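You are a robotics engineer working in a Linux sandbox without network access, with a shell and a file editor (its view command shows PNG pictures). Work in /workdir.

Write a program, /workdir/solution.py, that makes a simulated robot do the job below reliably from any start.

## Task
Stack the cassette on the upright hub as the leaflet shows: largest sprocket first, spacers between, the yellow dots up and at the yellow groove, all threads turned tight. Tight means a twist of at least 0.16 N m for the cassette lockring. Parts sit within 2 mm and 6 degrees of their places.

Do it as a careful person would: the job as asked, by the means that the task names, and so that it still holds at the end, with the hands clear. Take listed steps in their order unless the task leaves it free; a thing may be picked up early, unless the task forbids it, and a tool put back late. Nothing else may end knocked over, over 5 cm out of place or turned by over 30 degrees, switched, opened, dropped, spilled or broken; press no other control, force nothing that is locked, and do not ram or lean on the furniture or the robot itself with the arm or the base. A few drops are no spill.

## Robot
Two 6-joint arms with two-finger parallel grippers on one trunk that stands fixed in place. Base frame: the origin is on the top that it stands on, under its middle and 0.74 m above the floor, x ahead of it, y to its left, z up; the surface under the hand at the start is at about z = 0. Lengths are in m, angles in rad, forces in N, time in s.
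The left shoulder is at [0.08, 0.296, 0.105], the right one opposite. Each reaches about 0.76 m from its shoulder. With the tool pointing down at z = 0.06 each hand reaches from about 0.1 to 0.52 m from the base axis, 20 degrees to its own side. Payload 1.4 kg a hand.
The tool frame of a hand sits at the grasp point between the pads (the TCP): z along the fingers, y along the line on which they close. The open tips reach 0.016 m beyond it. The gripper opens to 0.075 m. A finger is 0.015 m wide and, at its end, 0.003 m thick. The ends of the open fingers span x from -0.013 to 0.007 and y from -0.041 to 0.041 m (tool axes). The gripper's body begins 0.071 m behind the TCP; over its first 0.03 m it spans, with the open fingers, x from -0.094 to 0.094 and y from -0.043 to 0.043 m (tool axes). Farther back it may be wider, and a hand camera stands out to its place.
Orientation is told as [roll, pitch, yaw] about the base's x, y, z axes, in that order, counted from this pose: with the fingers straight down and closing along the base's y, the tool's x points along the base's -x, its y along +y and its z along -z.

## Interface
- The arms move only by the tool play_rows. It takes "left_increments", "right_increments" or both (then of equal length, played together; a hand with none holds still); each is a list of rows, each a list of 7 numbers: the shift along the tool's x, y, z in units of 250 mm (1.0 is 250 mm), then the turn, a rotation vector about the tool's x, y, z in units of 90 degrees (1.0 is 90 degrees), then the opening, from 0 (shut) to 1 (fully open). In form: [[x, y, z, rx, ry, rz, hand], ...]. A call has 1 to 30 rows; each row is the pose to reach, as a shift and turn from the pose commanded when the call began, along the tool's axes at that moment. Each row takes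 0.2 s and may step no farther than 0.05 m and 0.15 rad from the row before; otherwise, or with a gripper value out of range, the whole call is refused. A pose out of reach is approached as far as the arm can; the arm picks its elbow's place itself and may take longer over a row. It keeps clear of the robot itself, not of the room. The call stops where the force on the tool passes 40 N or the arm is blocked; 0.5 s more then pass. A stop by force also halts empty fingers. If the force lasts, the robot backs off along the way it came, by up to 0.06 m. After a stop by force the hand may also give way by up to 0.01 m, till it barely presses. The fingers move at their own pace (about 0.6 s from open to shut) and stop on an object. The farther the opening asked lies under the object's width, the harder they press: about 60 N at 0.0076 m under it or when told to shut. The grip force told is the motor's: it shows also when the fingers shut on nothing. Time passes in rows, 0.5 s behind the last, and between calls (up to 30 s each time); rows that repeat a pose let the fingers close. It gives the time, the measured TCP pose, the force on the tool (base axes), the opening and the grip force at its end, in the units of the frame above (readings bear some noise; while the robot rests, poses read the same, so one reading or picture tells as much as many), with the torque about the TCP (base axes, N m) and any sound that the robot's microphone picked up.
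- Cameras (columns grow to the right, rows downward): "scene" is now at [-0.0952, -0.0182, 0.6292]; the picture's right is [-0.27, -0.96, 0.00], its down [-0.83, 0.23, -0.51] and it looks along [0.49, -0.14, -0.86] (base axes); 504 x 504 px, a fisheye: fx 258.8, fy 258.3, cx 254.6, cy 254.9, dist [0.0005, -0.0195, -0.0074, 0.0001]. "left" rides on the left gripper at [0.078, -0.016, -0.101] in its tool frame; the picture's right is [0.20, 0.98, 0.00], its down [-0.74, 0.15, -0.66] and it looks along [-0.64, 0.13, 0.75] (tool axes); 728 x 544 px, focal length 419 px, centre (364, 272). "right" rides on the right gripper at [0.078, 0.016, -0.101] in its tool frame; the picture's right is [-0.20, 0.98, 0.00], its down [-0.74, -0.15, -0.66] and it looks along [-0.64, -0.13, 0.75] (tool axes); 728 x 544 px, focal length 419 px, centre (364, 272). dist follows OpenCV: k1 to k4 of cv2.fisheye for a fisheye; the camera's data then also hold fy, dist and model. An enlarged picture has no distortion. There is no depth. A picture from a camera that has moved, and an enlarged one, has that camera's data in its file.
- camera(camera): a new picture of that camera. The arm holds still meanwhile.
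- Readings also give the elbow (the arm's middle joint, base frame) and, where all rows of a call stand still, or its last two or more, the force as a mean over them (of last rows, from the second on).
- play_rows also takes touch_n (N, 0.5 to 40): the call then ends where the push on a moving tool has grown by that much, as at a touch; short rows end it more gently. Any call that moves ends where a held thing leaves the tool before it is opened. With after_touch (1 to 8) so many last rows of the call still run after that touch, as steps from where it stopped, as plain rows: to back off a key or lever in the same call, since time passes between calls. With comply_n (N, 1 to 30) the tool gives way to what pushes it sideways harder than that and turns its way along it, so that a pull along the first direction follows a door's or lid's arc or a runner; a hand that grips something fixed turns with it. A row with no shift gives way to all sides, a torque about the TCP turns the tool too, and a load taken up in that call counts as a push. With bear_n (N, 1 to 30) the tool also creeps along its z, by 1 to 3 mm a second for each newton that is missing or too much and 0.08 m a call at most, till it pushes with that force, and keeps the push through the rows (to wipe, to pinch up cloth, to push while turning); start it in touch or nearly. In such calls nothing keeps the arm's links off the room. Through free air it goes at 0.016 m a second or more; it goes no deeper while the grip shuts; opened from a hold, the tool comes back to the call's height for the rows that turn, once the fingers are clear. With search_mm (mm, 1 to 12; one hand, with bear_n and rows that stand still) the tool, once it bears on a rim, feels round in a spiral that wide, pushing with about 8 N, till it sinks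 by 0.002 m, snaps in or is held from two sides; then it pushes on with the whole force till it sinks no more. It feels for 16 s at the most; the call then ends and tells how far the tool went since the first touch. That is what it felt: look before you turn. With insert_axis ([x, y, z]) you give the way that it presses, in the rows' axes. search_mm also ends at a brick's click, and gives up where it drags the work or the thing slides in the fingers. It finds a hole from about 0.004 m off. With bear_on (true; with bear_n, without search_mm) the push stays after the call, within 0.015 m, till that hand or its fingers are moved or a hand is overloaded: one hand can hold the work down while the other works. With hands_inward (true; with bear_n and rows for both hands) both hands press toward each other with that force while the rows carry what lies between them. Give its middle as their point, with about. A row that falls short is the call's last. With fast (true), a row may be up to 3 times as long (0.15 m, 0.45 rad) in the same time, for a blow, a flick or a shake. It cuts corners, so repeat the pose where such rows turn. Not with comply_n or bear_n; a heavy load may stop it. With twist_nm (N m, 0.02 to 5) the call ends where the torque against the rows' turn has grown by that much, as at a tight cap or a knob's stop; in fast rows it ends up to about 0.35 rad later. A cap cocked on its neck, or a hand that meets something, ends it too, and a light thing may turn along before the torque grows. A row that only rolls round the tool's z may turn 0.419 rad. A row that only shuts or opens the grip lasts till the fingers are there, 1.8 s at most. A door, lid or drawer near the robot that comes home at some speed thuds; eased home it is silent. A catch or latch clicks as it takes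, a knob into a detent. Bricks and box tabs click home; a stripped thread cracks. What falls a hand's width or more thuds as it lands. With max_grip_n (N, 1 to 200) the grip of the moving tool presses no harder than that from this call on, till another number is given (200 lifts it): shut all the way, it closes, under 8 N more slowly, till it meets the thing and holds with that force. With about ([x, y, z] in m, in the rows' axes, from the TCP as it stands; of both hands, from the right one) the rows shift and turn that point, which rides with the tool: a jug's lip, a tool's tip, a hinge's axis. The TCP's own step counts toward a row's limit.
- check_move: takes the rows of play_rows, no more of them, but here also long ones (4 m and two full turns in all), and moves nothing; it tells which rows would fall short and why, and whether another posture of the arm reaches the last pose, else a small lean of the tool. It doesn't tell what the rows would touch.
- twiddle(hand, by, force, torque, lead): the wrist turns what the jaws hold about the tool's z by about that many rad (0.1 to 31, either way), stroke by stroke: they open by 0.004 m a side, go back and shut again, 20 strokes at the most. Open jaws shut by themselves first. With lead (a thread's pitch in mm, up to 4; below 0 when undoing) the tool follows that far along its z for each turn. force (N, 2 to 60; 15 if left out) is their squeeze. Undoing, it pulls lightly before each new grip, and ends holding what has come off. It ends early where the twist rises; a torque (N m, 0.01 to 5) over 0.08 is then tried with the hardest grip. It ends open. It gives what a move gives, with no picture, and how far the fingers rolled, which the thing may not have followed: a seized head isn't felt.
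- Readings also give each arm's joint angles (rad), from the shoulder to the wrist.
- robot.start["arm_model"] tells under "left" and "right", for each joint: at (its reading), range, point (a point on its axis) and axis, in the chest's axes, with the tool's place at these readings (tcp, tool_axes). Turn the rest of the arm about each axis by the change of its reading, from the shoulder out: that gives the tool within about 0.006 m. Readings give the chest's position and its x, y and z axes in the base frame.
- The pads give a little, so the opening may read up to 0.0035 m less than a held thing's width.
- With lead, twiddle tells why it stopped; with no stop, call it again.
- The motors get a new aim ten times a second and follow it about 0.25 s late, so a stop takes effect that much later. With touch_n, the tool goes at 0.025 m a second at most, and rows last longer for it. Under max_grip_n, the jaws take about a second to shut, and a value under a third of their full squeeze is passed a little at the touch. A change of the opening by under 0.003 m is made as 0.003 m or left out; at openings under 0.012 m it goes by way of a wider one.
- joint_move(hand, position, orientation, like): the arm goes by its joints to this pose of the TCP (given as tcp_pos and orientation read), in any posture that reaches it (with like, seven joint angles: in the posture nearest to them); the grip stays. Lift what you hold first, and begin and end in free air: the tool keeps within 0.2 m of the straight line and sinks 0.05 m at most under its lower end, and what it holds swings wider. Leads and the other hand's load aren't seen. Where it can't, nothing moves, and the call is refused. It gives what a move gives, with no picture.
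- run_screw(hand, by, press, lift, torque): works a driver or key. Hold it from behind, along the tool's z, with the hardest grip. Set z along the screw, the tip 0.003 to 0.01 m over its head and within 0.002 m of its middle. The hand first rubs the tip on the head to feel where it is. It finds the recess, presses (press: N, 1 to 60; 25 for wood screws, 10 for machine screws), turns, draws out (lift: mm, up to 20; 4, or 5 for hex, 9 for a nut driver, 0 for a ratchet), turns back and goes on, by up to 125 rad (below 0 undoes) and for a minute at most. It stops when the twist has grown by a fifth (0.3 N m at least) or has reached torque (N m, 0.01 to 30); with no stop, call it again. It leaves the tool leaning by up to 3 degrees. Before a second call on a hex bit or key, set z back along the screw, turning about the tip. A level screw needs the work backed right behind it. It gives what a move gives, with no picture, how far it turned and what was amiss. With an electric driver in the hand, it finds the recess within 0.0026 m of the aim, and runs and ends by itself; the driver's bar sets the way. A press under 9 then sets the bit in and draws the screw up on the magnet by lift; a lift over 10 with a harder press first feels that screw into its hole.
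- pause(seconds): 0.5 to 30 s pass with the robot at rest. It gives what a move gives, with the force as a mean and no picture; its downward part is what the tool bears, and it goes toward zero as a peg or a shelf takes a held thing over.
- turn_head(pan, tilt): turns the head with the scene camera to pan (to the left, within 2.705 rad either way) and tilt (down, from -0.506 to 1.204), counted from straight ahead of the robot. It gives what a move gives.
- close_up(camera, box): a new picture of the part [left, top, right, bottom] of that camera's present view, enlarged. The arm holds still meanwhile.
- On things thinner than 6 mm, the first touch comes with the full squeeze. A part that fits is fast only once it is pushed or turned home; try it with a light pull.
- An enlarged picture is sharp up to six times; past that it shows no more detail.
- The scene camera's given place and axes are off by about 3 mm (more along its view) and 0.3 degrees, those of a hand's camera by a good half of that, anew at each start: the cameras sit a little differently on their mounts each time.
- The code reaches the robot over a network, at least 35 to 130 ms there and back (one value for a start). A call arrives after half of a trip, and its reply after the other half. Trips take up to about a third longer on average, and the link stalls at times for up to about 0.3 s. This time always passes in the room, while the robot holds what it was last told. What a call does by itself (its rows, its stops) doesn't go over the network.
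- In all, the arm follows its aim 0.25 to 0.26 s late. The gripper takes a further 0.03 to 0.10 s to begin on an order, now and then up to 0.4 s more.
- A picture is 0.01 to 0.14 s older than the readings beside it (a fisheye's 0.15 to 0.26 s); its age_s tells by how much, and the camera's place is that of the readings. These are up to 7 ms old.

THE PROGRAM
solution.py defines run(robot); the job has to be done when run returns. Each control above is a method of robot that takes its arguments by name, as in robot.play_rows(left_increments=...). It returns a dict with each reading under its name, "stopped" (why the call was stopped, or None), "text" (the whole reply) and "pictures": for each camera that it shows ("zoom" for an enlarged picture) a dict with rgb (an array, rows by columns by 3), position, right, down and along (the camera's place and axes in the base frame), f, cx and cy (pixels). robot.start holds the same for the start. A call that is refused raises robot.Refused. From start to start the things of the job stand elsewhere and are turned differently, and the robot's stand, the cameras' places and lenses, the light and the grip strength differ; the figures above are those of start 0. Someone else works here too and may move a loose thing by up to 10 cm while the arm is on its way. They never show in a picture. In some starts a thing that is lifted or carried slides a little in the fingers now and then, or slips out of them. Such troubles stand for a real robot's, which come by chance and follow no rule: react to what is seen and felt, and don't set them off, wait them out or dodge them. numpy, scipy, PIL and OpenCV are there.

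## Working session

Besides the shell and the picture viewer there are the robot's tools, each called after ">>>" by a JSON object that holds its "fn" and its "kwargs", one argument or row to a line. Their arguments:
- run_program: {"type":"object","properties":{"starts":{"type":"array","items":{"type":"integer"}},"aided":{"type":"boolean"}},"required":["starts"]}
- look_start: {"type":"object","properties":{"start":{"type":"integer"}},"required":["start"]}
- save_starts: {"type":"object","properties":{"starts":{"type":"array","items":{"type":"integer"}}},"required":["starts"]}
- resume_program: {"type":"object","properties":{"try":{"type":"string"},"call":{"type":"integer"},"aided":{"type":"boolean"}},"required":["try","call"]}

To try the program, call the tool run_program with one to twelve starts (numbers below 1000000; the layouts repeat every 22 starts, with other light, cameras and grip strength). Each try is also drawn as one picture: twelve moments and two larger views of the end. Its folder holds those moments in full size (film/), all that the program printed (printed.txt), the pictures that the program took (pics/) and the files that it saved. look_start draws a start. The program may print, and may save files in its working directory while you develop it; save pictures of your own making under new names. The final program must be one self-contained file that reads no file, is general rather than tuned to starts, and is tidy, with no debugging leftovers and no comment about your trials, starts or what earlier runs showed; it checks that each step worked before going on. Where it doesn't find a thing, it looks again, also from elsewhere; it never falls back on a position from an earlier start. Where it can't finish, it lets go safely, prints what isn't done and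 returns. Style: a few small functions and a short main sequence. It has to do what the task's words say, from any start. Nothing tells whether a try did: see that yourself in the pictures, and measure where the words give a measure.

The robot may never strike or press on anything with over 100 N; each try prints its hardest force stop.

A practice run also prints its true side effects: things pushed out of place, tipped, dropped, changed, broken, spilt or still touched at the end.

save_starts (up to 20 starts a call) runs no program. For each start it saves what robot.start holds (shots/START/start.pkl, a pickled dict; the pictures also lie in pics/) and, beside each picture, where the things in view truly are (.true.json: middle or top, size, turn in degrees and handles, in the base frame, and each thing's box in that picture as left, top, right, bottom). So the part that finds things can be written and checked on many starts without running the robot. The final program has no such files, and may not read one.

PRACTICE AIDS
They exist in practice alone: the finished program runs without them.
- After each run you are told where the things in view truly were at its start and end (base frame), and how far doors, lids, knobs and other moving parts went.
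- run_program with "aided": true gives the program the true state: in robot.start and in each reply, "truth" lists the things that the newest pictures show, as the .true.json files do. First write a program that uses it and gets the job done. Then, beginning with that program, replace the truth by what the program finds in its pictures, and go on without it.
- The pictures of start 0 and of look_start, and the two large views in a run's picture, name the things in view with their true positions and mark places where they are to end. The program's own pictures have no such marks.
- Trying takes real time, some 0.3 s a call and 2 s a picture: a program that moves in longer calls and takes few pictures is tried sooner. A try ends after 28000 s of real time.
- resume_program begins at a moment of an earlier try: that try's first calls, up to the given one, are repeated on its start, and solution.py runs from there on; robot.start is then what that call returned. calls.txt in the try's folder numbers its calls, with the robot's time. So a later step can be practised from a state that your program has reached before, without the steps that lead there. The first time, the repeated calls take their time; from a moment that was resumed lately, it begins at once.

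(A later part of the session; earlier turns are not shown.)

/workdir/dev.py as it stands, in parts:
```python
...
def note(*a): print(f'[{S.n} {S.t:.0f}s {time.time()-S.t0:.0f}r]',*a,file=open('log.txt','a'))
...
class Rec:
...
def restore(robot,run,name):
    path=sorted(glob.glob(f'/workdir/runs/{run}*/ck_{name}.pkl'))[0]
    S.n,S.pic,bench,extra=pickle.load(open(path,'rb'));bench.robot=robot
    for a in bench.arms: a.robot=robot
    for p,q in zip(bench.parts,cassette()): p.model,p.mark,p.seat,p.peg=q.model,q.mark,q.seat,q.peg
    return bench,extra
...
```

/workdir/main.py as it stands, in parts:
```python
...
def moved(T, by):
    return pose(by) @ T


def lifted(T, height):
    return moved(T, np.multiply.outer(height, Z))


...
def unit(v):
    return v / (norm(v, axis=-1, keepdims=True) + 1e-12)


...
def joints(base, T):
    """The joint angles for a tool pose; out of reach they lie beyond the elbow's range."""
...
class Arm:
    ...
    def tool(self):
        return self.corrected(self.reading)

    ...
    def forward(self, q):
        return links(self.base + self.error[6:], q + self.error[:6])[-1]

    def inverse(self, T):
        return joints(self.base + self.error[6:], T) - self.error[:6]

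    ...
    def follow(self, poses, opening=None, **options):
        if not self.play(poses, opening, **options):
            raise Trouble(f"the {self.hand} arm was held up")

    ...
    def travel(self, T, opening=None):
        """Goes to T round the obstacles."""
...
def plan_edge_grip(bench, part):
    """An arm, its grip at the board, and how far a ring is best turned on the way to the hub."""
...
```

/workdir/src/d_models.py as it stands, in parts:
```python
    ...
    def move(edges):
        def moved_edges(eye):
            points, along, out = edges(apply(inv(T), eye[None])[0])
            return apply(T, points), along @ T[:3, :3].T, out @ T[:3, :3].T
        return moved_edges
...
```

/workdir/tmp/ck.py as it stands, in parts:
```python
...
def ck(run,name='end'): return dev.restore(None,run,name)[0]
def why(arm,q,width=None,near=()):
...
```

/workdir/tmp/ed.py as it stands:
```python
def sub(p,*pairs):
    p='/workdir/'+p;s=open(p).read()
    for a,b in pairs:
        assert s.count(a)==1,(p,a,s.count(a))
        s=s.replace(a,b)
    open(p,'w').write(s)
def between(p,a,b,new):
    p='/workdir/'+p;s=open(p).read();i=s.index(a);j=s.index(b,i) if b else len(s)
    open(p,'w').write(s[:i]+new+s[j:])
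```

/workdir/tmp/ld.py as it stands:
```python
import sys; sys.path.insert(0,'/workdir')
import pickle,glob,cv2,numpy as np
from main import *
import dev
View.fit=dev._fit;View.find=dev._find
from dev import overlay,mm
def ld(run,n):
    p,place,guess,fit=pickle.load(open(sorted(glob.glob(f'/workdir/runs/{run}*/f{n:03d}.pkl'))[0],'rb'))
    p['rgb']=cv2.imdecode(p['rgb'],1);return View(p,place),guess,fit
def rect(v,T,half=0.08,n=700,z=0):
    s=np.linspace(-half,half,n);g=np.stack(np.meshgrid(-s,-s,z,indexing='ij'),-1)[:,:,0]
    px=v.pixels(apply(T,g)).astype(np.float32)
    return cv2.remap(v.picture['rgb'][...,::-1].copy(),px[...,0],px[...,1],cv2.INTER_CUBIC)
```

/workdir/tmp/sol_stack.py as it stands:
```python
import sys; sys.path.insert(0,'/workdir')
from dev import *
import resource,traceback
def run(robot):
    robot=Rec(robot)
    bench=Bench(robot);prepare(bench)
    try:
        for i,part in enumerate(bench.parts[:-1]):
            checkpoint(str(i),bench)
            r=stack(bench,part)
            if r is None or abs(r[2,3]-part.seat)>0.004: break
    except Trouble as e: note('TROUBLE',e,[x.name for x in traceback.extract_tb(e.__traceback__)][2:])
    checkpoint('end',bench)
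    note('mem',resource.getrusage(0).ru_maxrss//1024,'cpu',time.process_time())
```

>>> {"fn": "resume_program", "kwargs": {
  "try": "033_start2",
  "call": 555,
  "aided": true
}}

```text
start 2: the program crashed; ended at 1155 s after 0 calls; force stops 0; side effects: none; picture: runs/034_start2/film.png
truly, at the start (base frame, m): thirty six tooth sprocket middle [0.444, 0.132, 0.086], turned 73.0 degrees; sprocket spacer middle [0.383, -0.167, 0.027], turned -100.0 degrees; thirty two tooth sprocket middle [0.407, 0.143, 0.078], turned 73.0 degrees; sprocket spacer middle [0.371, -0.238, 0.027], turned -100.0 degrees; twenty eight tooth sprocket middle [0.371, 0.154, 0.07], turned 73.0 degrees; sprocket spacer middle [0.359, -0.309, 0.027], turned -100.0 degrees; twenty four tooth sprocket middle [0.334, 0.165, 0.062], turned 73.0 degrees; sprocket spacer middle [0.346, -0.38, 0.027], turned -100.0 degrees; twenty one tooth sprocket middle [0.297, 0.177, 0.056], turned 73.0 degrees; sprocket spacer middle [0.334, -0.451, 0.027], turned -100.0 degrees; eighteen tooth sprocket middle [0.261, 0.188, 0.05], turned 73.0 degrees; sixteen tooth sprocket middle [0.224, 0.199, 0.046], turned 73.0 degrees; fourteen tooth sprocket middle [0.232, -0.153, 0.025], turned -100.0 degrees; twelve tooth sprocket middle [0.216, -0.241, 0.025], turned -100.0 degrees; eleven tooth sprocket middle [0.202, -0.325, 0.026], turned -100.0 degrees; amber reflector middle [0.35, 0.423, 0.039], turned -90.0 degrees
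truly, at the end (base frame, m): thirty six tooth sprocket middle [0.31, 0.015, 0.126], turned -90.0 degrees; thirty two tooth sprocket middle [0.31, 0.015, 0.13], turned -90.0 degrees; twenty eight tooth sprocket middle [0.31, 0.015, 0.134], turned -90.0 degrees; twenty four tooth sprocket middle [0.31, 0.015, 0.138], turned -90.0 degrees; sprocket spacer middle [0.31, 0.015, 0.155], turned -51.0 degrees; twenty one tooth sprocket middle [0.31, 0.015, 0.142], turned -90.0 degrees; sprocket spacer middle [0.31, 0.015, 0.159], turned -21.0 degrees; eighteen tooth sprocket middle [0.31, 0.015, 0.145], turned -90.0 degrees; sixteen tooth sprocket middle [0.31, 0.015, 0.149], turned -90.0 degrees; fourteen tooth sprocket middle [0.31, 0.015, 0.153], turned -90.0 degrees; twelve tooth sprocket middle [0.31, 0.015, 0.157], turned -90.0 degrees; eleven tooth sprocket middle [0.202, -0.325, 0.026], turned -100.0 degrees; cassette lockring middle [0.187, -0.409, 0.025], turned -100.0 degrees
Traceback (most recent call last):
  File "solution.py", line 11, in run
    r=stack(bench,bench.parts[18])
  File "/workdir/main.py", line 1235, in stack
    arm, grip = fetch(bench, part)
                ~~~~~^^^^^^^^^^^^^
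  File "/workdir/dev.py", line 65, in g
    t=time.time();r=f(*a,**k)
                    ~^^^^^^^^
  File "/workdir/main.py", line 1098, in fetch_pegged
    arm, grip, turned = plan_edge_grip(bench, part)
                        ~~~~~~~~~~~~~~^^^^^^^^^^^^^
  File "/workdir/dev.py", line 65, in g
    t=time.time();r=f(*a,**k)
                    ~^^^^^^^^
  File "/workdir/main.py", line 982, in plan_edge_grip
    grips, peg = edge_grips(part), bench.board @ part.peg
                 ~~~~~~~~~~^^^^^^
  File "/workdir/main.py", line 957, in edge_grips
    below = 0.0025 if part.seat < -0.006 else 0.001 if part.threaded else 0.002
                                                       ^^^^^^^^^^^^^
AttributeError: 'Part' object has no attribute 'threaded'
```

```bash
cd /workdir; python3 - <<'E'
import sys;sys.path.insert(0,'tmp')
from ed import *
sub('dev.py',("p.model,p.mark,p.seat,p.peg=q.model,q.mark,q.seat,q.peg","p.__dict__.update(dict(q.__dict__,rolled=p.rolled))"))
E
```

```text
(no output)
```

>>> {"fn": "resume_program", "kwargs": {
  "try": "033_start2",
  "call": 555,
  "aided": true
}}

```text
start 2: the program ran to its end; ended at 1358 s after 136 calls; force stops 0; side effects: cs lock is still touched; picture: runs/035_start2/film.png
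truly, at the start (base frame, m): thirty six tooth sprocket middle [0.444, 0.132, 0.086], turned 73.0 degrees; sprocket spacer middle [0.383, -0.167, 0.027], turned -100.0 degrees; thirty two tooth sprocket middle [0.407, 0.143, 0.078], turned 73.0 degrees; sprocket spacer middle [0.371, -0.238, 0.027], turned -100.0 degrees; twenty eight tooth sprocket middle [0.371, 0.154, 0.07], turned 73.0 degrees; sprocket spacer middle [0.359, -0.309, 0.027], turned -100.0 degrees; twenty four tooth sprocket middle [0.334, 0.165, 0.062], turned 73.0 degrees; sprocket spacer middle [0.346, -0.38, 0.027], turned -100.0 degrees; twenty one tooth sprocket middle [0.297, 0.177, 0.056], turned 73.0 degrees; sprocket spacer middle [0.334, -0.451, 0.027], turned -100.0 degrees; eighteen tooth sprocket middle [0.261, 0.188, 0.05], turned 73.0 degrees; sixteen tooth sprocket middle [0.224, 0.199, 0.046], turned 73.0 degrees; fourteen tooth sprocket middle [0.232, -0.153, 0.025], turned -100.0 degrees; twelve tooth sprocket middle [0.216, -0.241, 0.025], turned -100.0 degrees; eleven tooth sprocket middle [0.202, -0.325, 0.026], turned -100.0 degrees; amber reflector middle [0.35, 0.423, 0.039], turned -90.0 degrees
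truly, at the end (base frame, m): thirty six tooth sprocket middle [0.31, 0.015, 0.126], turned -90.0 degrees; thirty two tooth sprocket middle [0.31, 0.015, 0.13], turned -90.0 degrees; twenty eight tooth sprocket middle [0.31, 0.015, 0.134], turned -90.0 degrees; twenty four tooth sprocket middle [0.31, 0.015, 0.138], turned -90.0 degrees; sprocket spacer middle [0.31, 0.015, 0.155], turned -51.0 degrees; twenty one tooth sprocket middle [0.31, 0.015, 0.142], turned -90.0 degrees; sprocket spacer middle [0.31, 0.015, 0.159], turned -21.0 degrees; eighteen tooth sprocket middle [0.31, 0.015, 0.145], turned -90.0 degrees; sixteen tooth sprocket middle [0.31, 0.015, 0.149], turned -90.0 degrees; fourteen tooth sprocket middle [0.31, 0.015, 0.153], turned -90.0 degrees; twelve tooth sprocket middle [0.31, 0.015, 0.157], turned -90.0 degrees; eleven tooth sprocket middle [0.31, 0.015, 0.161], turned -90.0 degrees; cassette lockring middle [0.31, 0.015, 0.166], turned -159.0 degrees; sprocket board middle [0.333, 0.166, 0.014], turned -107.0 degrees; cassette leaflet middle [0.546, -0.206, 0.133], turned -89.0 degrees; spacer board middle [0.28, -0.295, 0.015], turned -100.0 degrees
```

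```bash
cd /workdir; cut -c1-230 runs/035_start2/log.txt; cat runs/035_start2/printed.txt | head
```

```text
[555 0s 1r] plan the 11 tooth sprocket right lean 25 head -123 turn 0 0.0
[557 1160s 9r] f090 spot_pegged share 0.62 off [ 2.8 -0.8 -0.3] [ 0.2 -0.9 -0.6] at [ 203.4 -326.4   23.8]
[563 1168s 19r] fetch_pegged right P [ 204.3 -324.8   65.4] lag [ 0.1  0.7 -2.8] [-0.1  0.2 -0. ] F [-0.1, -0.2, -1.2] w 47.1 52.7
[565 1172s 28r] f091 line_up share 0.61 off [0.  0.4 0.3] [-0.1  0.4  0.2] at [306.7  18.1 186.1]
[565 1172s 28r] f092 find_hub_again share 0.54 off [ 1.5 -0.2 -0.2] [-1.   0.9  0.2] at [305.5  19.2 161.8]
[570 1180s 38r]   wiggle (0.001, 0.025, 1) part [-0.5 -1.3  0.7] [-0.4  0.2 -0.2] aim [-0.  -1.1 -0.5] [-0.4  0.1  0.2] F [1.0, 0.5, 1.0] w 47.1
[571 1183s 43r]   wiggle (0.001, 0.025, 1) part [-0.8 -1.6  0.8] [-1.2  0.5  0.1] aim [ 0.  -1.1 -2.9] [-0.4  0.1  0.2] F [-1.6, -2.1, -0.7] w 47.1
[572 1187s 50r]   wiggle (0.002, 0.037000000000000005, 2) part [-0.6 -1.9  0.9] [-1.   0.3  0. ] aim [ 0.  -1.1 -2.7] [-0.4  0.1  0.2] F [-0.2, 0.3, 1.6] w 47.1
[572 1187s 50r] slip_on -> 0.9 depth -0.2
[574 1189s 53r] f093 line_up share 0.58 off [ 0.   0.1 -0. ] [ 0.1 -0.  -0. ] at [306.   19.8 185.7]
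[574 1189s 54r] f094 find_hub_again share 0.53 off [ 0.9 -0.3 -0.7] [-1.5  1.3 -0.2] at [306.   19.3 161.3]
[579 1197s 70r]   wiggle (0.001, 0.025, 1) part [-0.7 -0.2 -0.8] [-0.2  0.3 -0.3] aim [ 0.4  0.4 -0.4] [-0.1  0.2 -0.1] F [0.2, -0.1, 0.1] w 47.1
[579 1197s 70r] slip_on -> -0.8 depth -0.2
[585 1209s 103r] f095 find_stacked share 0.69 off [-0.1 -0.1 -0.8] [ 0.1 -0.3 -0.3] at [307.   19.1 159.9]
[585 1209s 103r] STACKED the 11 tooth sprocket [ 0.  -0.1 -0.7] [ 0.1 -0.3 -0.3]
[585 1209s 103r] CHECKPOINT 19 call 585
[585 1209s 103r] plan the lockring right lean 25 head -60 turn -30 0.4
[587 1214s 109r] f096 spot_pegged share 0.85 off [ 1.4 -4.2  1.8] [-0.9 -0.1 -4.1] at [ 190.1 -414.6   28.6]
[595 1224s 122r] fetch_pegged right P [ 189.3 -411.9   71. ] lag [-0.5  0.8 -3. ] [ 0.2  0.1 -0.1] F [-0.1, -0.4, -0.5] w 38.5 52.9
[597 1229s 132r] f097 line_up share 0.72 off [-0.1  1.1 -0.2] [ 0.2 -0.   0.2] at [307.2  18.4 191.5]
[597 1229s 132r] f098 find_hub_again share 0.71 off [ 1.6 -0.8 -0.9] [-0.8  0.1  0. ] at [305.4  19.8 161.1]
[597 1229s 132r] CHECKPOINT hover call 597
[598 1230s 135r] down part [-0.8  0.3 17.8] [0.3 0.1 0.3] aim [ 0.1  0.3 20.3] [ 0.1 -0.   0.2] F [2.0, 1.4, 0.2] M [-0.01, 0.04, -0.01] w 38.5 53.1
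[599 1232s 137r] down part [ 0.8 -0.2 15.9] [ 0.  -0.1 -0.2] aim [ 0.9 -0.3 17.5] [-0.3 -0.1 -0. ] F [2.9, 2.5, 1.8] M [-0.07, 0.02, -0.04] w 38.5 53.1
[600 1233s 138r] down part [-0.1 -0.2 11.3] [ 0.2 -0.2 -0.2] aim [ 0.1 -0.3 13.5] [-0.3 -0.   0.1] F [1.3, 0.1, -0.4] M [-0.05, 0.02, 0.04] w 38.5 53.3
[601 1234s 140r] down part [-0.9  0.5  9.8] [-0.1  0.1  0.1] aim [ 0.2 -0.2 12.3] [-0.5  0.1  0.4] F [0.1, -0.1, -0.3] M [-0.05, -0.04, -0.01] w 38.5 52.9
[602 1236s 145r]   wiggle (0.001, 0.0, 1) part [ 0.6 -0.3  7.9] [-0.3  0.1  0.4] aim [ 1.  -0.8  8.5] [-0.4  0.1  0.3] F [0.1, -0.9, 0.1] w 38.5
[602 1236s 145r] wiggled part [ 0.6 -0.3  7.9] [-0.3  0.1  0.4] aim [ 1.  -0.8  8.5] [-0.4  0.1  0.3] F [0.1, -0.9, 0.1] M [0.01, 0.19, 0.05] w 38.5 53.0
[603 1239s 149r]   wiggle (0.001, 0.0, 1) part [ 0.4 -0.1  7.9] [-0.6  0.1  0.2] aim [ 1.  -0.8  5.5] [-0.4  0.1  0.3] F [2.1, 1.8, 2.4] w 38.5
[603 1239s 149r] wiggled part [ 0.4 -0.1  7.9] [-0.6  0.1  0.2] aim [ 1.  -0.8  5.5] [-0.4  0.1  0.3] F [2.1, 1.8, 2.4] M [-0.17, 0.34, 0.03] w 38.5 53.0
[606 1241s 155r] stroke 0 part [-0.9  0.   7.9] [ -0.7   0.4 -25.9] aim [ 1.  -0.8  6.3] [ -0.4  -0.  -26.4] F [1.1, -0.3, 1.2] M [-0.05, 0.02, 0.07] w 38.5 52.7
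[607 1243s 158r] stroke 0 part [-1.6  0.2  8.1] [ -1.    0.7 -52.4] aim [ 1.  -0.8  6.2] [ -0.4  -0.1 -53.1] F [2.0, 3.3, 1.5] M [-0.31, -0.1, 0.0] w 38.5 52.6
[608 1245s 161r] stroke 0 part [-1.8  0.4  7.6] [ -0.8   1.  -79. ] aim [ 1.  -0.8  6.1] [ -0.4  -0.3 -79.7] F [-0.7, -3.0, -1.3] M [-0.29, -0.01, 0.02] w 38.5 52.7
[612 1250s 168r] f099 run share 0.73 off [-0.5  1.7 -0.4] [-0.1 -0.6 -1.5] at [305.9  18.1 168.7]
[612 1250s 168r] seen [-0.5  1.6  7.7] [-0.1 -0.6 -1.5]
[614 1252s 171r] CHECKPOINT s0 call 614
[615 1254s 173r] gripped part [-0.4 -0.1  7.6] [-0.1 -0.2  0.1] aim [-0.8 -0.2  8.1] [ 0.1 -0.1 -0.1] F [-0.4, -1.6, -0.2] M [0.0, 0.07, 0.01] w 38.3 53.3
[616 1256s 176r] stroke 1 part [-1.  -0.8  7.6] [ -0.3   0.1 -26.5] aim [-0.8 -0.2  4.5] [  0.1   0.2 -26.8] F [0.2, 0.7, 3.1] M [0.0, 0.11, 0.05] w 38.3 53.2
[617 1258s 179r] stroke 1 part [-2.  -0.4  7.6] [ -0.9   0.5 -52.8] aim [-0.8 -0.2  4.4] [  0.    0.3 -53.4] F [-1.8, -2.3, 0.0] M [-0.03, -0.03, 0.07] w 38.3 53.2
[618 1259s 182r] stroke 1 part [-2.8  0.7  7.5] [ -0.8   0.8 -79.7] aim [-0.8 -0.2  4.3] [ -0.    0.3 -80.1] F [-0.4, -1.4, 0.1] M [-0.09, -0.01, 0.02] w 38.3 53.0
[622 1264s 188r] f100 run share 0.72 off [-0.8  2.1 -0.4] [-0.1 -0.6  1.3] at [306.2  17.7 168.4]
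[622 1264s 188r] seen [-0.8  2.   7.3] [-0.1 -0.6  1.3]
[627 1270s 193r] CHECKPOINT s1 call 627
[628 1271s 194r] gripped part [ 0.2 -0.6  8.6] [-0.1  0.1 -0.1] aim [-0.5 -0.3  7. ] [ 0.2 -0.1 -0.2] F [0.5, 0.2, 0.6] M [0.04, 0.08, 0.03] w 38.1 53.1
[629 1273s 197r] stroke 2 part [-0.9 -1.1  8.7] [ -0.4   0.1 -26.4] aim [-0.2  0.2  5.9] [  0.3  -0.1 -26.8] F [0.2, -1.4, 1.7] M [0.19, 0.13, 0.07] w 37.8 52.9
[630 1274s 201r] stroke 2 part [-2.4 -0.7  8.6] [ -0.7   0.2 -53.2] aim [-0.2  0.2  5.8] [  0.4   0.  -53.4] F [-0.9, -1.0, 1.5] M [0.04, -0.03, 0.04] w 37.8 52.8
[631 1276s 203r] stroke 2 part [-3.   0.1  8.7] [ -0.6   0.3 -80.1] aim [-0.1  0.2  5.8] [  0.4   0.1 -80.1] F [2.1, -0.7, 2.8] M [0.16, -0.01, 0.11] w 37.8 52.0
[635 1281s 210r] f101 run share 0.66 off [-1.4  2.2 -1.9] [-0.1 -0.6 -3.4] at [306.8  17.5 168.2]
[635 1281s 210r] seen [-1.4  2.1  7.1] [-0.1 -0.6 -3.4]
[640 1287s 215r] CHECKPOINT s2 call 640
[641 1288s 217r] gripped part [-0.2 -0.3  9.9] [ 0.   0.1 -0.1] aim [ 0.7 -1.  11.3] [0.  0.2 0.1] F [1.2, 0.3, 0.3] M [-0.01, 0.0, 0.0] w 0.0 41.2
[642 1290s 218r] stroke 3 part [-0.8  0.2  7.8] [  0.1   0.  -26.6] aim [ 0.6 -0.9  8.9] [ -0.1   0.1 -26.6] F [2.1, -0.2, 0.2] M [-0.02, 0.02, 0.02] w 0.0 40.4
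[643 1292s 220r] stroke 3 part [0.2 0.1 9.6] [ -0.4  -0.2 -53.2] aim [ 0.6 -0.9  8.9] [ -0.1   0.1 -53.3] F [0.0, 0.3, 0.2] M [-0.01, 0.03, 0.02] w 0.0 40.6
[644 1294s 222r] stroke 3 part [-1.2  0.4  9.2] [ -0.3   0.  -80.2] aim [ 0.6 -0.9  8.8] [ -0.1   0.1 -79.9] F [1.1, 2.4, 1.8] M [0.03, -0.03, -0.01] w 0.0 41.2
[648 1298s 228r] f102 run share 0.59 off [-0.7  1.9 -1.9] [-0.2 -0.6 -3.7] at [306.1  17.9 168.2]
[648 1298s 228r] seen [-0.7  1.8  7.1] [-0.2 -0.6 -3.7]
[651 1302s 230r] CHECKPOINT s3 call 651
[652 1303s 231r] gripped part [ 0.2 -0.4  9.1] [-0.1 -0.2  0.3] aim [ 0.3 -0.4  9.4] [ 0.2 -0.1  0.2] F [0.0, -0.2, 0.7] M [0.0, -0.04, -0.04] w 0.0 40.5
[653 1304s 233r] stroke 4 part [-1.  -0.5  7.2] [  0.3  -0.  -26.4] aim [ 0.2 -0.4  9.3] [  0.1   0.1 -26.7] F [0.3, 0.7, 0.4] M [-0.01, 0.03, 0.02] w 0.0 40.9
[654 1306s 235r] stroke 4 part [-0.3 -0.4  9.6] [ -0.3   0.2 -53.4] aim [ 0.2 -0.4  9.2] [  0.1   0.1 -53.3] F [0.2, -0.8, -0.5] M [0.03, 0.0, 0.03] w 0.0 40.7
[655 1308s 237r] stroke 4 part [-0.6  0.3  9.1] [ -0.4   0.1 -79.7] aim [ 0.2 -0.4  9.1] [  0.    0.1 -80. ] F [-0.6, -2.3, -0.6] M [0.02, 0.0, 0.03] w 0.0 40.6
[659 1313s 245r] f103 run share 0.63 off [-1.1  1.8 -1.7] [-0.2 -0.6  3.6] at [306.5  18.  167.8]
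[659 1313s 245r] seen [-1.1  1.7  6.7] [-0.2 -0.6  3.6]
[661 1316s 248r] CHECKPOINT s4 call 661
[662 1317s 249r] gripped part [-0.1 -0.3  7.9] [-0.2  0.   0. ] aim [0.5 0.4 7.6] [ 0.2 -0.2 -0.1] F [0.1, 0.0, -0.8] M [-0.02, -0.02, 0.0] w 0.0 40.6
[663 1319s 250r] stroke 5 part [-0.5  0.8  6.4] [  0.5  -0.5 -26.7] aim [0.5 0.5 8. ] [  0.2  -0.3 -26.8] F [0.2, 1.1, 0.0] M [0.03, 0.02, 0.05] w 0.0 41.0
[664 1321s 252r] stroke 5 part [-1.   0.8  8.1] [ -0.1  -0.1 -53.4] aim [0.5 0.5 8. ] [  0.3  -0.3 -53.5] F [-0.5, -1.2, -1.4] M [0.01, -0.02, 0.03] w 0.0 41.0
[665 1322s 253r] stroke 5 part [-0.2  1.   7.7] [  0.   -0.3 -80. ] aim [0.5 0.5 7.9] [  0.4  -0.2 -80.2] F [0.0, -0.7, -0.4] M [0.04, -0.03, 0.03] w 0.0 40.6
[669 1327s 260r] f104 run share 0.59 off [-0.9  1.8 -0.3] [-0.1 -0.6  3.9] at [306.3  18.  168.1]
[669 1327s 260r] seen [-0.9  1.7  7. ] [-0.1 -0.6  3.9]
[671 1330s 262r] CHECKPOINT s5 call 671
[672 1331s 263r] gripped part [ 0.6 -0.4  7.4] [-0.1 -0.3  0.2] aim [1.4 0.3 6.4] [ 0.3 -0.5  0.1] F [-0.2, 0.1, 0.4] M [0.0, -0.02, 0.01] w 0.0 40.8
[673 1333s 265r] stroke 6 part [1.4 0.3 6.1] [ -0.   -0.9 -26.6] aim [1.1 0.4 6.2] [  0.3  -0.4 -26.7] F [0.5, 0.3, 0.6] M [-0.03, 0.06, 0.01] w 0.0 40.7
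[674 1335s 267r] stroke 6 part [0.8 1.2 5.5] [  0.3  -0.3 -53.2] aim [1.1 0.4 6.1] [  0.4  -0.3 -53.4] F [0.0, -1.0, -0.9] M [-0.04, -0.02, 0.03] w 0.0 40.9
[675 1337s 269r] stroke 6 part [-0.4 -0.   6.9] [  0.2  -0.4 -80.1] aim [1.1 0.4 6. ] [  0.5  -0.2 -80. ] F [0.6, 1.2, 1.4] M [0.01, 0.04, 0.05] w 0.0 40.9
[679 1342s 275r] f105 run share 0.6 off [0.3 1.1 0.5] [-0.1 -0.6 -1.2] at [305.1  18.7 168.2]
[679 1342s 275r] seen [0.2 1.  7.1] [-0.1 -0.6 -1.2]
[682 1345s 279r] CHECKPOINT s6 call 682
[683 1346s 281r] gripped part [ 0.5 -0.2  6.2] [-0.1 -0.1  0.1] aim [ 1.8 -0.8  3.7] [ 0.2 -0.5  0.3] F [0.5, -0.2, 2.0] M [-0.03, 0.04, 0.0] w 0.0 40.8
[684 1348s 284r] stroke 7 part [ 3.8 -0.6  5.7] [ -0.2  -0.9 -26.3] aim [ 1.7 -0.7  3.2] [  0.3  -0.4 -26.6] F [-2.0, -2.8, -0.5] M [0.01, 0.0, 0.04] w 0.0 40.9
[685 1350s 286r] stroke 7 part [2.1 0.6 2.7] [  0.8  -0.5 -53.1] aim [ 1.7 -0.7  3.2] [  0.4  -0.3 -53.3] F [-1.0, -1.1, -0.9] M [0.03, 0.02, 0.03] w 0.0 40.8
[686 1352s 289r] stroke 7 part [ 1.5 -0.4  2.5] [  0.1  -0.3 -79.9] aim [ 1.7 -0.7  3.1] [  0.4  -0.2 -79.9] F [-1.6, -2.0, -1.6] M [0.02, -0.03, 0.0] w 0.0 40.8
[690 1357s 296r] f106 run share 0.56 off [-0.1  1.2  4.9] [-0.1 -0.6  2.1] at [305.4  18.5 167.9]
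[690 1357s 296r] seen [-0.1  1.2  6.8] [-0.1 -0.6  2.1]
[691 1358s 298r] TROUBLE the right hand touches something []
[691 1358s 298r] CHECKPOINT end call 691
```

```bash
cd /workdir; cp solution.py tmp/sol_lock.py
cat > solution.py <<'E'
import sys; sys.path.insert(0,'/workdir')
from dev import *
def run(robot):
    robot=Rec(robot)
    bench,_=restore(robot,'033_start2','18')
    part=bench.parts[19];arm,grip,turned=plan_edge_grip(bench,part);T=lifted(bench.hub,0.04)@turned@grip
    arm.travel(T,0.047)
    def st(m):
        note(m,'aim',((arm.aim-T)[:3,3]*1000).round(1),'tool',((arm.tool-T)[:3,3]*1000).round(1),'dq mrad',((joints(arm.base,arm.reading)-joints(arm.base,arm.told))*1000).round(1))
    st('start')
    for k in list(range(-1,-11,-1))+list(range(-9,1)):
        arm.follow([lifted(T,k*0.0005)]);st('z')
    robot_pause=robot.pause(seconds=2);arm.reply=robot_pause;st('paused')
    q0=arm.inverse(T);rng=np.random.default_rng(1)
    for amp,per in ((0.008,2),(0.008,1),(0.016,1),(0.005,2)):
        for i in range(6):
            arm.move(moved(T,0.008*unit(rng.normal(size=3))))
            n=8
            a=np.repeat(amp*(1-np.arange(n)/n)*(-1)**np.arange(n),per)
            arm.follow([T]+list(arm.forward(q0+np.outer(a,[1,1,-1,2,2,2])))+[T]);st(f'degauss {amp} {per}')
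    for i in range(8):
        arm.move(moved(T,0.008*unit(rng.normal(size=3))));arm.move(T,0.004);st('plain')
    for i in range(8):
        arm.move(moved(T,0.008*unit(rng.normal(size=3))));arm.move(T,0.02);st('plain fast')
E
```

```text
(no output)
```

>>> {"fn": "resume_program", "kwargs": {
  "try": "033_start2",
  "call": 555
}}

```text
start 2: the program ran to its end; ended at 1316 s after 103 calls; force stops 0; side effects: none; picture: runs/036_start2/film.png
truly, at the start (base frame, m): thirty six tooth sprocket middle [0.444, 0.132, 0.086], turned 73.0 degrees; sprocket spacer middle [0.383, -0.167, 0.027], turned -100.0 degrees; thirty two tooth sprocket middle [0.407, 0.143, 0.078], turned 73.0 degrees; sprocket spacer middle [0.371, -0.238, 0.027], turned -100.0 degrees; twenty eight tooth sprocket middle [0.371, 0.154, 0.07], turned 73.0 degrees; sprocket spacer middle [0.359, -0.309, 0.027], turned -100.0 degrees; twenty four tooth sprocket middle [0.334, 0.165, 0.062], turned 73.0 degrees; sprocket spacer middle [0.346, -0.38, 0.027], turned -100.0 degrees; twenty one tooth sprocket middle [0.297, 0.177, 0.056], turned 73.0 degrees; sprocket spacer middle [0.334, -0.451, 0.027], turned -100.0 degrees; eighteen tooth sprocket middle [0.261, 0.188, 0.05], turned 73.0 degrees; sixteen tooth sprocket middle [0.224, 0.199, 0.046], turned 73.0 degrees; fourteen tooth sprocket middle [0.232, -0.153, 0.025], turned -100.0 degrees; twelve tooth sprocket middle [0.216, -0.241, 0.025], turned -100.0 degrees; eleven tooth sprocket middle [0.202, -0.325, 0.026], turned -100.0 degrees; amber reflector middle [0.35, 0.423, 0.039], turned -90.0 degrees
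truly, at the end (base frame, m): thirty six tooth sprocket middle [0.31, 0.015, 0.126], turned -90.0 degrees; thirty two tooth sprocket middle [0.31, 0.015, 0.13], turned -90.0 degrees; twenty eight tooth sprocket middle [0.31, 0.015, 0.134], turned -90.0 degrees; twenty four tooth sprocket middle [0.31, 0.015, 0.138], turned -90.0 degrees; sprocket spacer middle [0.31, 0.015, 0.155], turned -51.0 degrees; twenty one tooth sprocket middle [0.31, 0.015, 0.142], turned -90.0 degrees; sprocket spacer middle [0.31, 0.015, 0.159], turned -21.0 degrees; eighteen tooth sprocket middle [0.31, 0.015, 0.145], turned -90.0 degrees; sixteen tooth sprocket middle [0.31, 0.015, 0.149], turned -90.0 degrees; fourteen tooth sprocket middle [0.31, 0.015, 0.153], turned -90.0 degrees; twelve tooth sprocket middle [0.31, 0.015, 0.157], turned -90.0 degrees; cassette lockring middle [0.187, -0.409, 0.025], turned -100.0 degrees; sprocket board middle [0.333, 0.166, 0.014], turned -107.0 degrees; cassette leaflet middle [0.546, -0.206, 0.133], turned -89.0 degrees; spacer board middle [0.28, -0.295, 0.015], turned -100.0 degrees; amber reflector middle [0.35, 0.423, 0.039], turned -90.0 degrees
```

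```bash
cd /workdir; cut -c1-230 runs/036_start2/log.txt
```

```text
[555 0s 1r] plan the lockring right lean 25 head -60 turn -30 0.5
[557 1164s 10r] start aim [-0. -0. -0.] tool [0.1 0.4 1.1] dq mrad [ 0.6 -6.8  6.8 -9.1 -1.6  5.2]
[558 1165s 10r] z aim [-0.  -0.  -0.5] tool [0.3 0.2 0. ] dq mrad [-0.1 -5.   6.2 -7.8 -1.7  5.6]
[559 1166s 11r] z aim [ 0.  0. -1.] tool [ 0.3  0.2 -0.1] dq mrad [-0.1 -4.   2.9 -5.5 -1.7  5.6]
[560 1167s 12r] z aim [ 0.  -0.  -1.5] tool [ 1.4 -0.7 -2.7] dq mrad [-3.6 -2.1  8.5 -7.1 -1.   1.6]
[561 1168s 12r] z aim [-0. -0. -2.] tool [ 0.8  0.3 -1.2] dq mrad [-0.6  1.3 -5.   0.4 -1.  -0.4]
[562 1168s 13r] z aim [-0.  -0.  -2.5] tool [ 0.9  0.2 -2.5] dq mrad [-1.4  2.1 -3.1 -0.   0.2 -1.7]
[563 1169s 14r] z aim [-0. -0. -3.] tool [ 0.2  0.4 -4. ] dq mrad [ 0.8  0.   4.3 -4.3 -1.7  1.7]
[564 1170s 14r] z aim [-0.  -0.  -3.5] tool [ 0.5  0.  -5. ] dq mrad [-0.4  2.7  2.  -1.3 -0.9 -0.4]
[565 1171s 15r] z aim [ 0. -0. -4.] tool [ 0.5  0.  -5. ] dq mrad [-0.4  3.8 -1.8  1.4 -0.9 -0.4]
[566 1172s 16r] z aim [-0.  -0.  -4.5] tool [ 0.7 -0.3 -6.5] dq mrad [-1.4  4.7  0.7  0.9 -0.6 -1.2]
[567 1173s 16r] z aim [-0. -0. -5.] tool [-0.   0.1 -6.1] dq mrad [ 1.3  4.4 -2.7  3.1 -2.4 -0.2]
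[568 1174s 17r] z aim [-0.  -0.  -4.5] tool [ 0.1  0.  -6.2] dq mrad [ 0.2  4.8 -0.8  2.4 -0.5 -1.6]
[569 1175s 18r] z aim [ 0. -0. -4.] tool [ 0.4 -0.2 -6.2] dq mrad [-0.7  4.   2.5  0.2 -0.2 -2.5]
[570 1175s 18r] z aim [-0.  -0.  -3.5] tool [ 0.7  0.3 -3.6] dq mrad [-0.8  1.4 -1.6 -1.   0.  -1.2]
[571 1176s 19r] z aim [-0. -0. -3.] tool [ 0.7  0.3 -3.6] dq mrad [-0.8  0.3  2.3 -3.7  0.  -1.2]
[572 1177s 20r] z aim [-0.  -0.  -2.5] tool [ 0.7 -0.2 -2.2] dq mrad [-1.3 -2.2  2.2 -3.2 -0.8 -1. ]
[573 1178s 21r] z aim [-0. -0. -2.] tool [ 0.7 -0.1 -2.2] dq mrad [-1.1 -3.   5.6 -5.8 -0.8 -0.9]
[574 1179s 21r] z aim [ 0.  -0.  -1.5] tool [ 0.7 -0.1 -2.2] dq mrad [-1.1 -4.2  9.6 -8.6 -0.8 -0.9]
[575 1180s 22r] z aim [ 0.  0. -1.] tool [ 0.7 -0.3 -0.2] dq mrad [-1.5 -1.4 -0.6 -1.  -0.7 -1.2]
[576 1180s 22r] z aim [-0.  -0.  -0.5] tool [ 0.7 -0.3 -0.2] dq mrad [-1.5 -2.7  3.4 -3.8 -0.7 -1.2]
[577 1181s 23r] z aim [-0. -0. -0.] tool [-0.1 -0.3 -0.3] dq mrad [-0.  -6.7 11.8 -8.1 -0.5 -1.8]
[578 1184s 24r] paused aim [-0. -0. -0.] tool [ 0.1 -0.4 -0.3] dq mrad [-0.5 -6.8 12.1 -8.6 -1.1 -0.2]
[580 1189s 28r] degauss 0.008 2 aim [-0. -0. -0.] tool [ 0.2 -0.3  0.8] dq mrad [-0.7 -0.8 -2.   1.5 -0.1 -2.8]
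[582 1194s 32r] degauss 0.008 2 aim [-0. -0. -0.] tool [ 0.2 -0.4  0.2] dq mrad [-0.5  1.8 -3.9  4.  -1.2 -1.8]
[584 1199s 37r] degauss 0.008 2 aim [-0. -0. -0.] tool [0.2 0.1 0.6] dq mrad [ 1.5  0.1 -2.7  0.9 -3.8 -2.6]
[586 1204s 41r] degauss 0.008 2 aim [-0. -0. -0.] tool [ 0.7  0.6 -2.1] dq mrad [ 0.4 -0.7 10.3 -9.8 -2.   0.5]
[588 1210s 45r] degauss 0.008 2 aim [-0. -0. -0.] tool [-0.4 -0.4 -0.6] dq mrad [  0.8  -8.3  15.4 -10.   -2.1   0.8]
[590 1215s 49r] degauss 0.008 2 aim [-0. -0. -0.] tool [0.2 0.4 0. ] dq mrad [ 0.6 -1.9  3.2 -4.4 -0.7 -1.1]
[592 1218s 52r] degauss 0.008 1 aim [-0. -0. -0.] tool [ 0.2  0.5 -0.8] dq mrad [ 0.3 -0.6  4.5 -4.9  0.1  0.7]
[594 1222s 55r] degauss 0.008 1 aim [-0. -0. -0.] tool [-0.3 -0.1  1.2] dq mrad [ 1.1 -2.  -1.7  1.1 -1.9  0.1]
[596 1225s 58r] degauss 0.008 1 aim [-0. -0. -0.] tool [-0.5  0.7  0. ] dq mrad [  0.1  -8.   13.4 -12.    4.7  -0.6]
[598 1229s 60r] degauss 0.008 1 aim [-0. -0. -0.] tool [-0.2  0.6 -0.9] dq mrad [  1.7  -5.   11.7 -10.1  -1.1   0. ]
[600 1232s 63r] degauss 0.008 1 aim [-0. -0. -0.] tool [-0.4 -0.3 -0.1] dq mrad [ 1.4 -6.2  9.9 -6.6 -3.7  3.1]
[602 1236s 65r] degauss 0.008 1 aim [-0. -0. -0.] tool [-0.5  0.2 -0.2] dq mrad [ 0.1 -1.6  3.2 -1.6  3.  -1.7]
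[604 1239s 68r] degauss 0.016 1 aim [-0. -0. -0.] tool [ 0.8 -0.1  0.1] dq mrad [-1.7  0.8 -1.2 -0.5  0.3 -2. ]
[606 1243s 71r] degauss 0.016 1 aim [-0. -0. -0.] tool [ 0.9 -0.6  0.6] dq mrad [-1.7  1.5 -4.8  3.4 -1.8 -4.1]
[608 1246s 74r] degauss 0.016 1 aim [-0. -0. -0.] tool [-0.3  0.1 -2. ] dq mrad [  0.5  -6.7  18.6 -12.7   0.3  -0.1]
[610 1250s 77r] degauss 0.016 1 aim [-0. -0. -0.] tool [ 0.3 -0.2 -1.5] dq mrad [ -0.   -7.6  18.4 -13.5  -1.9  -1.8]
[612 1253s 79r] degauss 0.016 1 aim [-0. -0. -0.] tool [-0.1  0.7 -0.9] dq mrad [  1.3  -4.8  11.6 -10.3   0.3  -2.2]
[614 1257s 83r] degauss 0.016 1 aim [-0. -0. -0.] tool [-1.1  1.7 -0.4] dq mrad [ 5.3 -0.8  3.5 -5.1 -1.5  1.1]
[616 1262s 87r] degauss 0.005 2 aim [-0. -0. -0.] tool [-0.5  0.9 -1.1] dq mrad [ 1.5 -2.1  8.1 -7.3  1.5  2.7]
[618 1267s 90r] degauss 0.005 2 aim [-0. -0. -0.] tool [-0.4 -0.1  0.3] dq mrad [ 0.4 -5.9  8.  -5.8  0.   0.7]
[620 1272s 94r] degauss 0.005 2 aim [-0. -0. -0.] tool [-0.1  0.3  0. ] dq mrad [ 0.1 -1.   1.7 -1.9  1.4 -1.2]
[622 1277s 98r] degauss 0.005 2 aim [-0. -0. -0.] tool [-0.1  0.6 -0.4] dq mrad [ 3.1  1.5 -0.7 -0.8 -5.1  1.1]
[624 1282s 101r] degauss 0.005 2 aim [-0. -0. -0.] tool [ 0.3 -0.3 -2. ] dq mrad [-1.4 -2.6 12.4 -7.4  1.  -1.8]
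[626 1287s 104r] degauss 0.005 2 aim [-0. -0. -0.] tool [-0.2  0.5  0.8] dq mrad [-0.1 -0.2 -2.7  0.6  3.4 -2.9]
[628 1289s 106r] plain aim [ 0. -0. -0.] tool [-0.7  0.2 -0. ] dq mrad [ 1.1 -0.2  0.4  0.9  1.1 -0.1]
[630 1291s 107r] plain aim [-0. -0. -0.] tool [ 1.3 -0.8 -1.1] dq mrad [-5.3 -4.5 11.9 -8.4  4.9 -7. ]
[632 1293s 109r] plain aim [ 0. -0. -0.] tool [ 0.1 -1.4 -0.7] dq mrad [-4.6 -5.  10.1 -2.7  5.8 -5.6]
[634 1295s 110r] plain aim [ 0. -0. -0.] tool [ 0.2 -1.3  0.5] dq mrad [ -5.2 -10.6  14.7  -8.4   7.4  -5.9]
[636 1297s 111r] plain aim [ 0. -0. -0.] tool [ 1.2 -0.2 -2.5] dq mrad [-4.9 -0.1 10.9 -7.6  6.7 -6.2]
[638 1298s 113r] plain aim [-0. -0. -0.] tool [-0.8  1.1 -3.2] dq mrad [ 1.4  5.1  5.1 -2.1  4.7 -0.1]
[640 1300s 114r] plain aim [-0.  0. -0.] tool [ 1.1 -0.3 -2.5] dq mrad [-4.6  3.9  4.2 -1.5  6.  -6. ]
[642 1302s 116r] plain aim [-0.  0. -0.] tool [-1.9  0.8 -2.3] dq mrad [  5.6  -8.   21.9 -13.9  -2.    2.4]
[644 1304s 117r] plain fast aim [ 0.  0. -0.] tool [-0.5  0.1  1. ] dq mrad [  1.5 -10.4  12.4 -10.6  -1.   -0.5]
[646 1306s 118r] plain fast aim [ 0. -0. -0.] tool [ 1.1 -0.6 -1.6] dq mrad [-2.3 -3.  11.5 -8.2 -1.5 -2.9]
[648 1307s 120r] plain fast aim [ 0. -0. -0.] tool [-1.8  1.1 -2.4] dq mrad [ 5.8 -2.9 14.3 -8.6 -1.7  1.8]
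[650 1309s 121r] plain fast aim [ 0. -0. -0.] tool [ 0.4 -0.9  1.7] dq mrad [ -0.9 -10.3   9.4  -7.5  -2.3  -2.7]
[652 1311s 122r] plain fast aim [ 0. -0. -0.] tool [ 1.8 -0.1 -1.8] dq mrad [-3.2  0.6  6.7 -7.   0.1 -5.5]
[654 1312s 124r] plain fast aim [-0.  0. -0.] tool [ 1.  -0.  -2.6] dq mrad [-1.7  5.6  1.8 -0.5  0.2 -3.5]
[656 1314s 126r] plain fast aim [ 0. -0. -0.] tool [ 0.3 -0.2  1. ] dq mrad [-0.7 -8.5  9.6 -9.1 -0.2 -2.6]
[658 1316s 128r] plain fast aim [ 0. -0. -0.] tool [ 0.3 -0.3  0.7] dq mrad [-0.2 -4.4  4.3 -4.  -2.  -1.5]
```

```bash
cd /workdir
for s in 0 1 7; do tail -7 runs/033_start$s/log.txt | cut -c1-200; done; cd tmp; cat > t1.py <<'E'
from ck import *
for s in (0,1,7):
    b=ck(f'033_start{s}')
    for a in b.arms:
        q=a.inverse(a.tool);print(s,a.hand,q.round(2),(a.tool[:3,3]*1000).round(),why(a,q,near=('x',)),why(a,q))
    print([a.reply['text'][:600] for a in b.arms if a.hand=='right'])
E
python3 t1.py; cd ..;  for s in 0 1 7; do ls runs/033_start$s/film | tail -3; done
```

```text
[112 252s 248r]   wiggle (0.001, 0.025, 1) part [  0.1  -0.9 -21.9] [ 0.1 -0.  -0.1] aim [ -0.3   0.5 -21. ] [-0.3 -0.  -0.2] F [0.3, 1.6, 1.1] w 0.7
[113 255s 252r]   wiggle (0.001, 0.025, 1) part [ -0.2  -0.7 -27.1] [ 0.   0.1 -0.4] aim [ -0.3   0.4 -27.6] [-0.3 -0.  -0.2] F [0.0, 0.9, 0.8] w 0.7
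[114 258s 256r]   wiggle (0.001, 0.025, 1) part [ -0.9  -1.  -27.6] [-0.   0.3 -0.3] aim [ -0.3   0.4 -32.8] [-0.3 -0.  -0.2] F [-0.4, 1.6, 2.6] w 0.7
[114 258s 256r] slip_on -> -27.6 depth -27.8
[116 261s 266r] TROUBLE the left arm finds no free way ['park', 'travel', 'route']
[116 261s 266r] CHECKPOINT end call 116
[116 261s 266r] mem 213 cpu 20.81089192
[445 944s 1144r] plan 16 right from -65 tip -5 side 1 turn 25 rolled 0.0 0.1
[448 954s 1152r] f072 spot_racked share 0.52 off [ 0.4 -3.   0.6] [ 1.9  0.2 -2.3] at [ 84.3 -55.   48.7]
[448 954s 1152r] plan 16 right from -65 tip -5 side 1 turn 25 rolled 0.0 0.2
[450 956s 1154r] f073 spot_racked share 0.62 off [ 0.8 -3.  -0.9] [ 1.7 -0.4 -1.6] at [ 85.8 -54.9  49. ]
[452 961s 1156r] TROUBLE the right arm was held up ['fetch_racked', 'g', 'pinch_racked', 'move', 'follow']
[452 961s 1156r] CHECKPOINT end call 452
[452 961s 1156r] mem 215 cpu 47.347408726
[494 970s 1202r] STACKED spacer 7 [-0.  -0.1 -0.2] [-0.3  0.2  0. ]
[494 970s 1202r] CHECKPOINT 14 call 494
[494 970s 1202r] plan the 14 tooth sprocket right lean 15 head -129 turn 0 0.0
[496 975s 1206r] f080 spot_pegged share 0.63 off [-0.2 -2.7  0.4] [-0.1 -0.4 -0.3] at [ 186.4 -318.4   23.2]
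[497 976s 1207r] TROUBLE the right arm was held up ['g', 'fetch_pegged', 'follow']
[497 976s 1207r] CHECKPOINT end call 497
[497 976s 1207r] mem 215 cpu 47.255450839
0 left [-1.44  0.44  2.27 -1.08  1.41  1.6 ] [264. -21. 139.] (np.float64(5.4), [('fing/hub', 5.4), ('fore/pole', 15.5), ('play', 23.2), ('fing/flange', 45.6)]) (np.float64(5.4), [('fing/hub', 5.4), ('fore/pole', 15.5), ('play', 23.2), ('fing/flange', 45.6)])
0 right [ 0.41 -0.17  1.89  0.53  1.02  1.29] [277. -34. 304.] (np.float64(82.2), [('play', 82.2), ('fing/other', 95.1), ('hand/other', 101.9), ('upper/room', 130.4)]) (np.float64(82.2), [('play', 82.2), ('fing/other', 95.1), ('hand/other', 101.9), ('upper/room', 130.4)])
['time: 234.5\nleft_tcp_pos: [0.2868, 0.0091, 0.2078]\nleft_orientation: [1.573, 0.08, -1.58]\nleft_wrist_force: [0.8, -0.2, -0.5]\nleft_ft_torque: [-0.05, 0.06, 0.02]\nleft_gripper_width: 0.0007\nleft_gripper_force: 59.1\nleft_joint angles: [1.393, 0.192, 0.0, 2.309, -0.937, 2.955, -1.656]\nleft_elbow: [0.0719, 0.2309, 0.3639]\nright_tcp_pos: [0.2835, -0.0239, 0.3012]\nright_orientation: [1.22, 0.303, -0.143]\nright_wrist_force: [-0.3, -0.7, 0.3]\nright_ft_torque: [-0.02, 0.01, -0.02]\nright_gripper_width: 0.0474\nright_gripper_force: 0.0\nright_joint angles: [0.41, -0.175, 0.0, 1.892, 0.529, 0.55, 1.292]\nrig']
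1 left [ 1.79 -0.3   1.51  0.5   0.01 -0.01] [-22. 676. 421.] (np.float64(111.9), [('upper/clutter', 111.9), ('play', 123.3), ('upper/room', 127.6), ('fing/room', 129.0)]) (np.float64(111.9), [('upper/clutter', 111.9), ('play', 123.3), ('upper/room', 127.6), ('fing/room', 129.0)])
1 right [ 1.23 -1.1   2.81  0.32  0.36 -0.16] [ 86. -73. 103.] (np.float64(14.4), [('fing/the 16 tooth sprocket', 14.4), ('cam/foot', 25.2), ('play', 41.7), ('hand/foot', 42.0)]) (np.float64(14.4), [('fing/the 16 tooth sprocket', 14.4), ('cam/foot', 25.2), ('play', 41.7), ('hand/foot', 42.0)])
['time: 961.1\nleft_tcp_pos: [-0.0245, 0.6716, 0.4267]\nleft_orientation: [-0.042, -1.44, 1.843]\nleft_wrist_force: [0.1, -0.3, 0.0]\nleft_ft_torque: [0.01, 0.02, 0.02]\nleft_gripper_width: 0.0115\nleft_gripper_force: 0.0\nleft_joint angles: [-1.791, -0.3, 0.0, 1.501, 0.501, 1.581, 0.007]\nleft_elbow: [0.0729, 0.2429, 0.3569]\nright_tcp_pos: [0.0851, -0.0703, 0.1104]\nright_orientation: [0.023, -1.152, 1.606]\nright_wrist_force: [0.1, -0.1, 1.3]\nright_ft_torque: [-0.01, 0.03, -0.02]\nright_gripper_width: 0.02\nright_gripper_force: 0.0\nright_joint angles: [1.234, -1.107, 0.0, 2.81, 0.318, 1.21, -0.159]\nright_']
7 left [ 1.79 -0.3   1.5   0.5   0.01 -0.  ] [-11. 680. 409.] (np.float64(99.5), [('upper/clutter', 99.5), ('play', 123.1), ('fing/room', 124.6), ('upper/room', 128.6)]) (np.float64(99.5), [('upper/clutter', 99.5), ('play', 123.1), ('fing/room', 124.6), ('upper/room', 128.6)])
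7 right [-0.18 -0.67  2.47  1.17  0.19 -1.05] [ 184. -323.   66.] (np.float64(8.4), [('hand/foot', 8.4), ('fing/foot', 10.6), ('fing/board', 23.8), ('hand/upper', 36.8)]) (np.float64(8.4), [('hand/foot', 8.4), ('fing/foot', 10.6), ('fing/board', 23.8), ('hand/upper', 36.8)])
['time: 976.3\nleft_tcp_pos: [-0.0253, 0.6724, 0.4285]\nleft_orientation: [-0.023, -1.445, 1.824]\nleft_wrist_force: [0.3, 0.4, -0.4]\nleft_ft_torque: [0.04, -0.02, 0.04]\nleft_gripper_width: 0.0117\nleft_gripper_force: 0.0\nleft_joint angles: [-1.794, -0.297, 0.0, 1.496, 0.499, 1.578, 0.003]\nleft_elbow: [0.0729, 0.2439, 0.3571]\nright_tcp_pos: [0.1862, -0.329, 0.0699]\nright_orientation: [-0.056, -0.251, 0.89]\nright_wrist_force: [0.0, 0.1, -0.9]\nright_ft_torque: [-0.04, 0.06, -0.05]\nright_gripper_width: 0.075\nright_gripper_force: 0.0\nright_joint angles: [-0.183, -0.665, 0.0, 2.47, 1.166, 1.377, -1.051]\n']
09_198s.png
10_223s.png
11_261s.png
09_725s.png
10_852s.png
11_961s.png
09_774s.png
10_871s.png
11_976s.png
```

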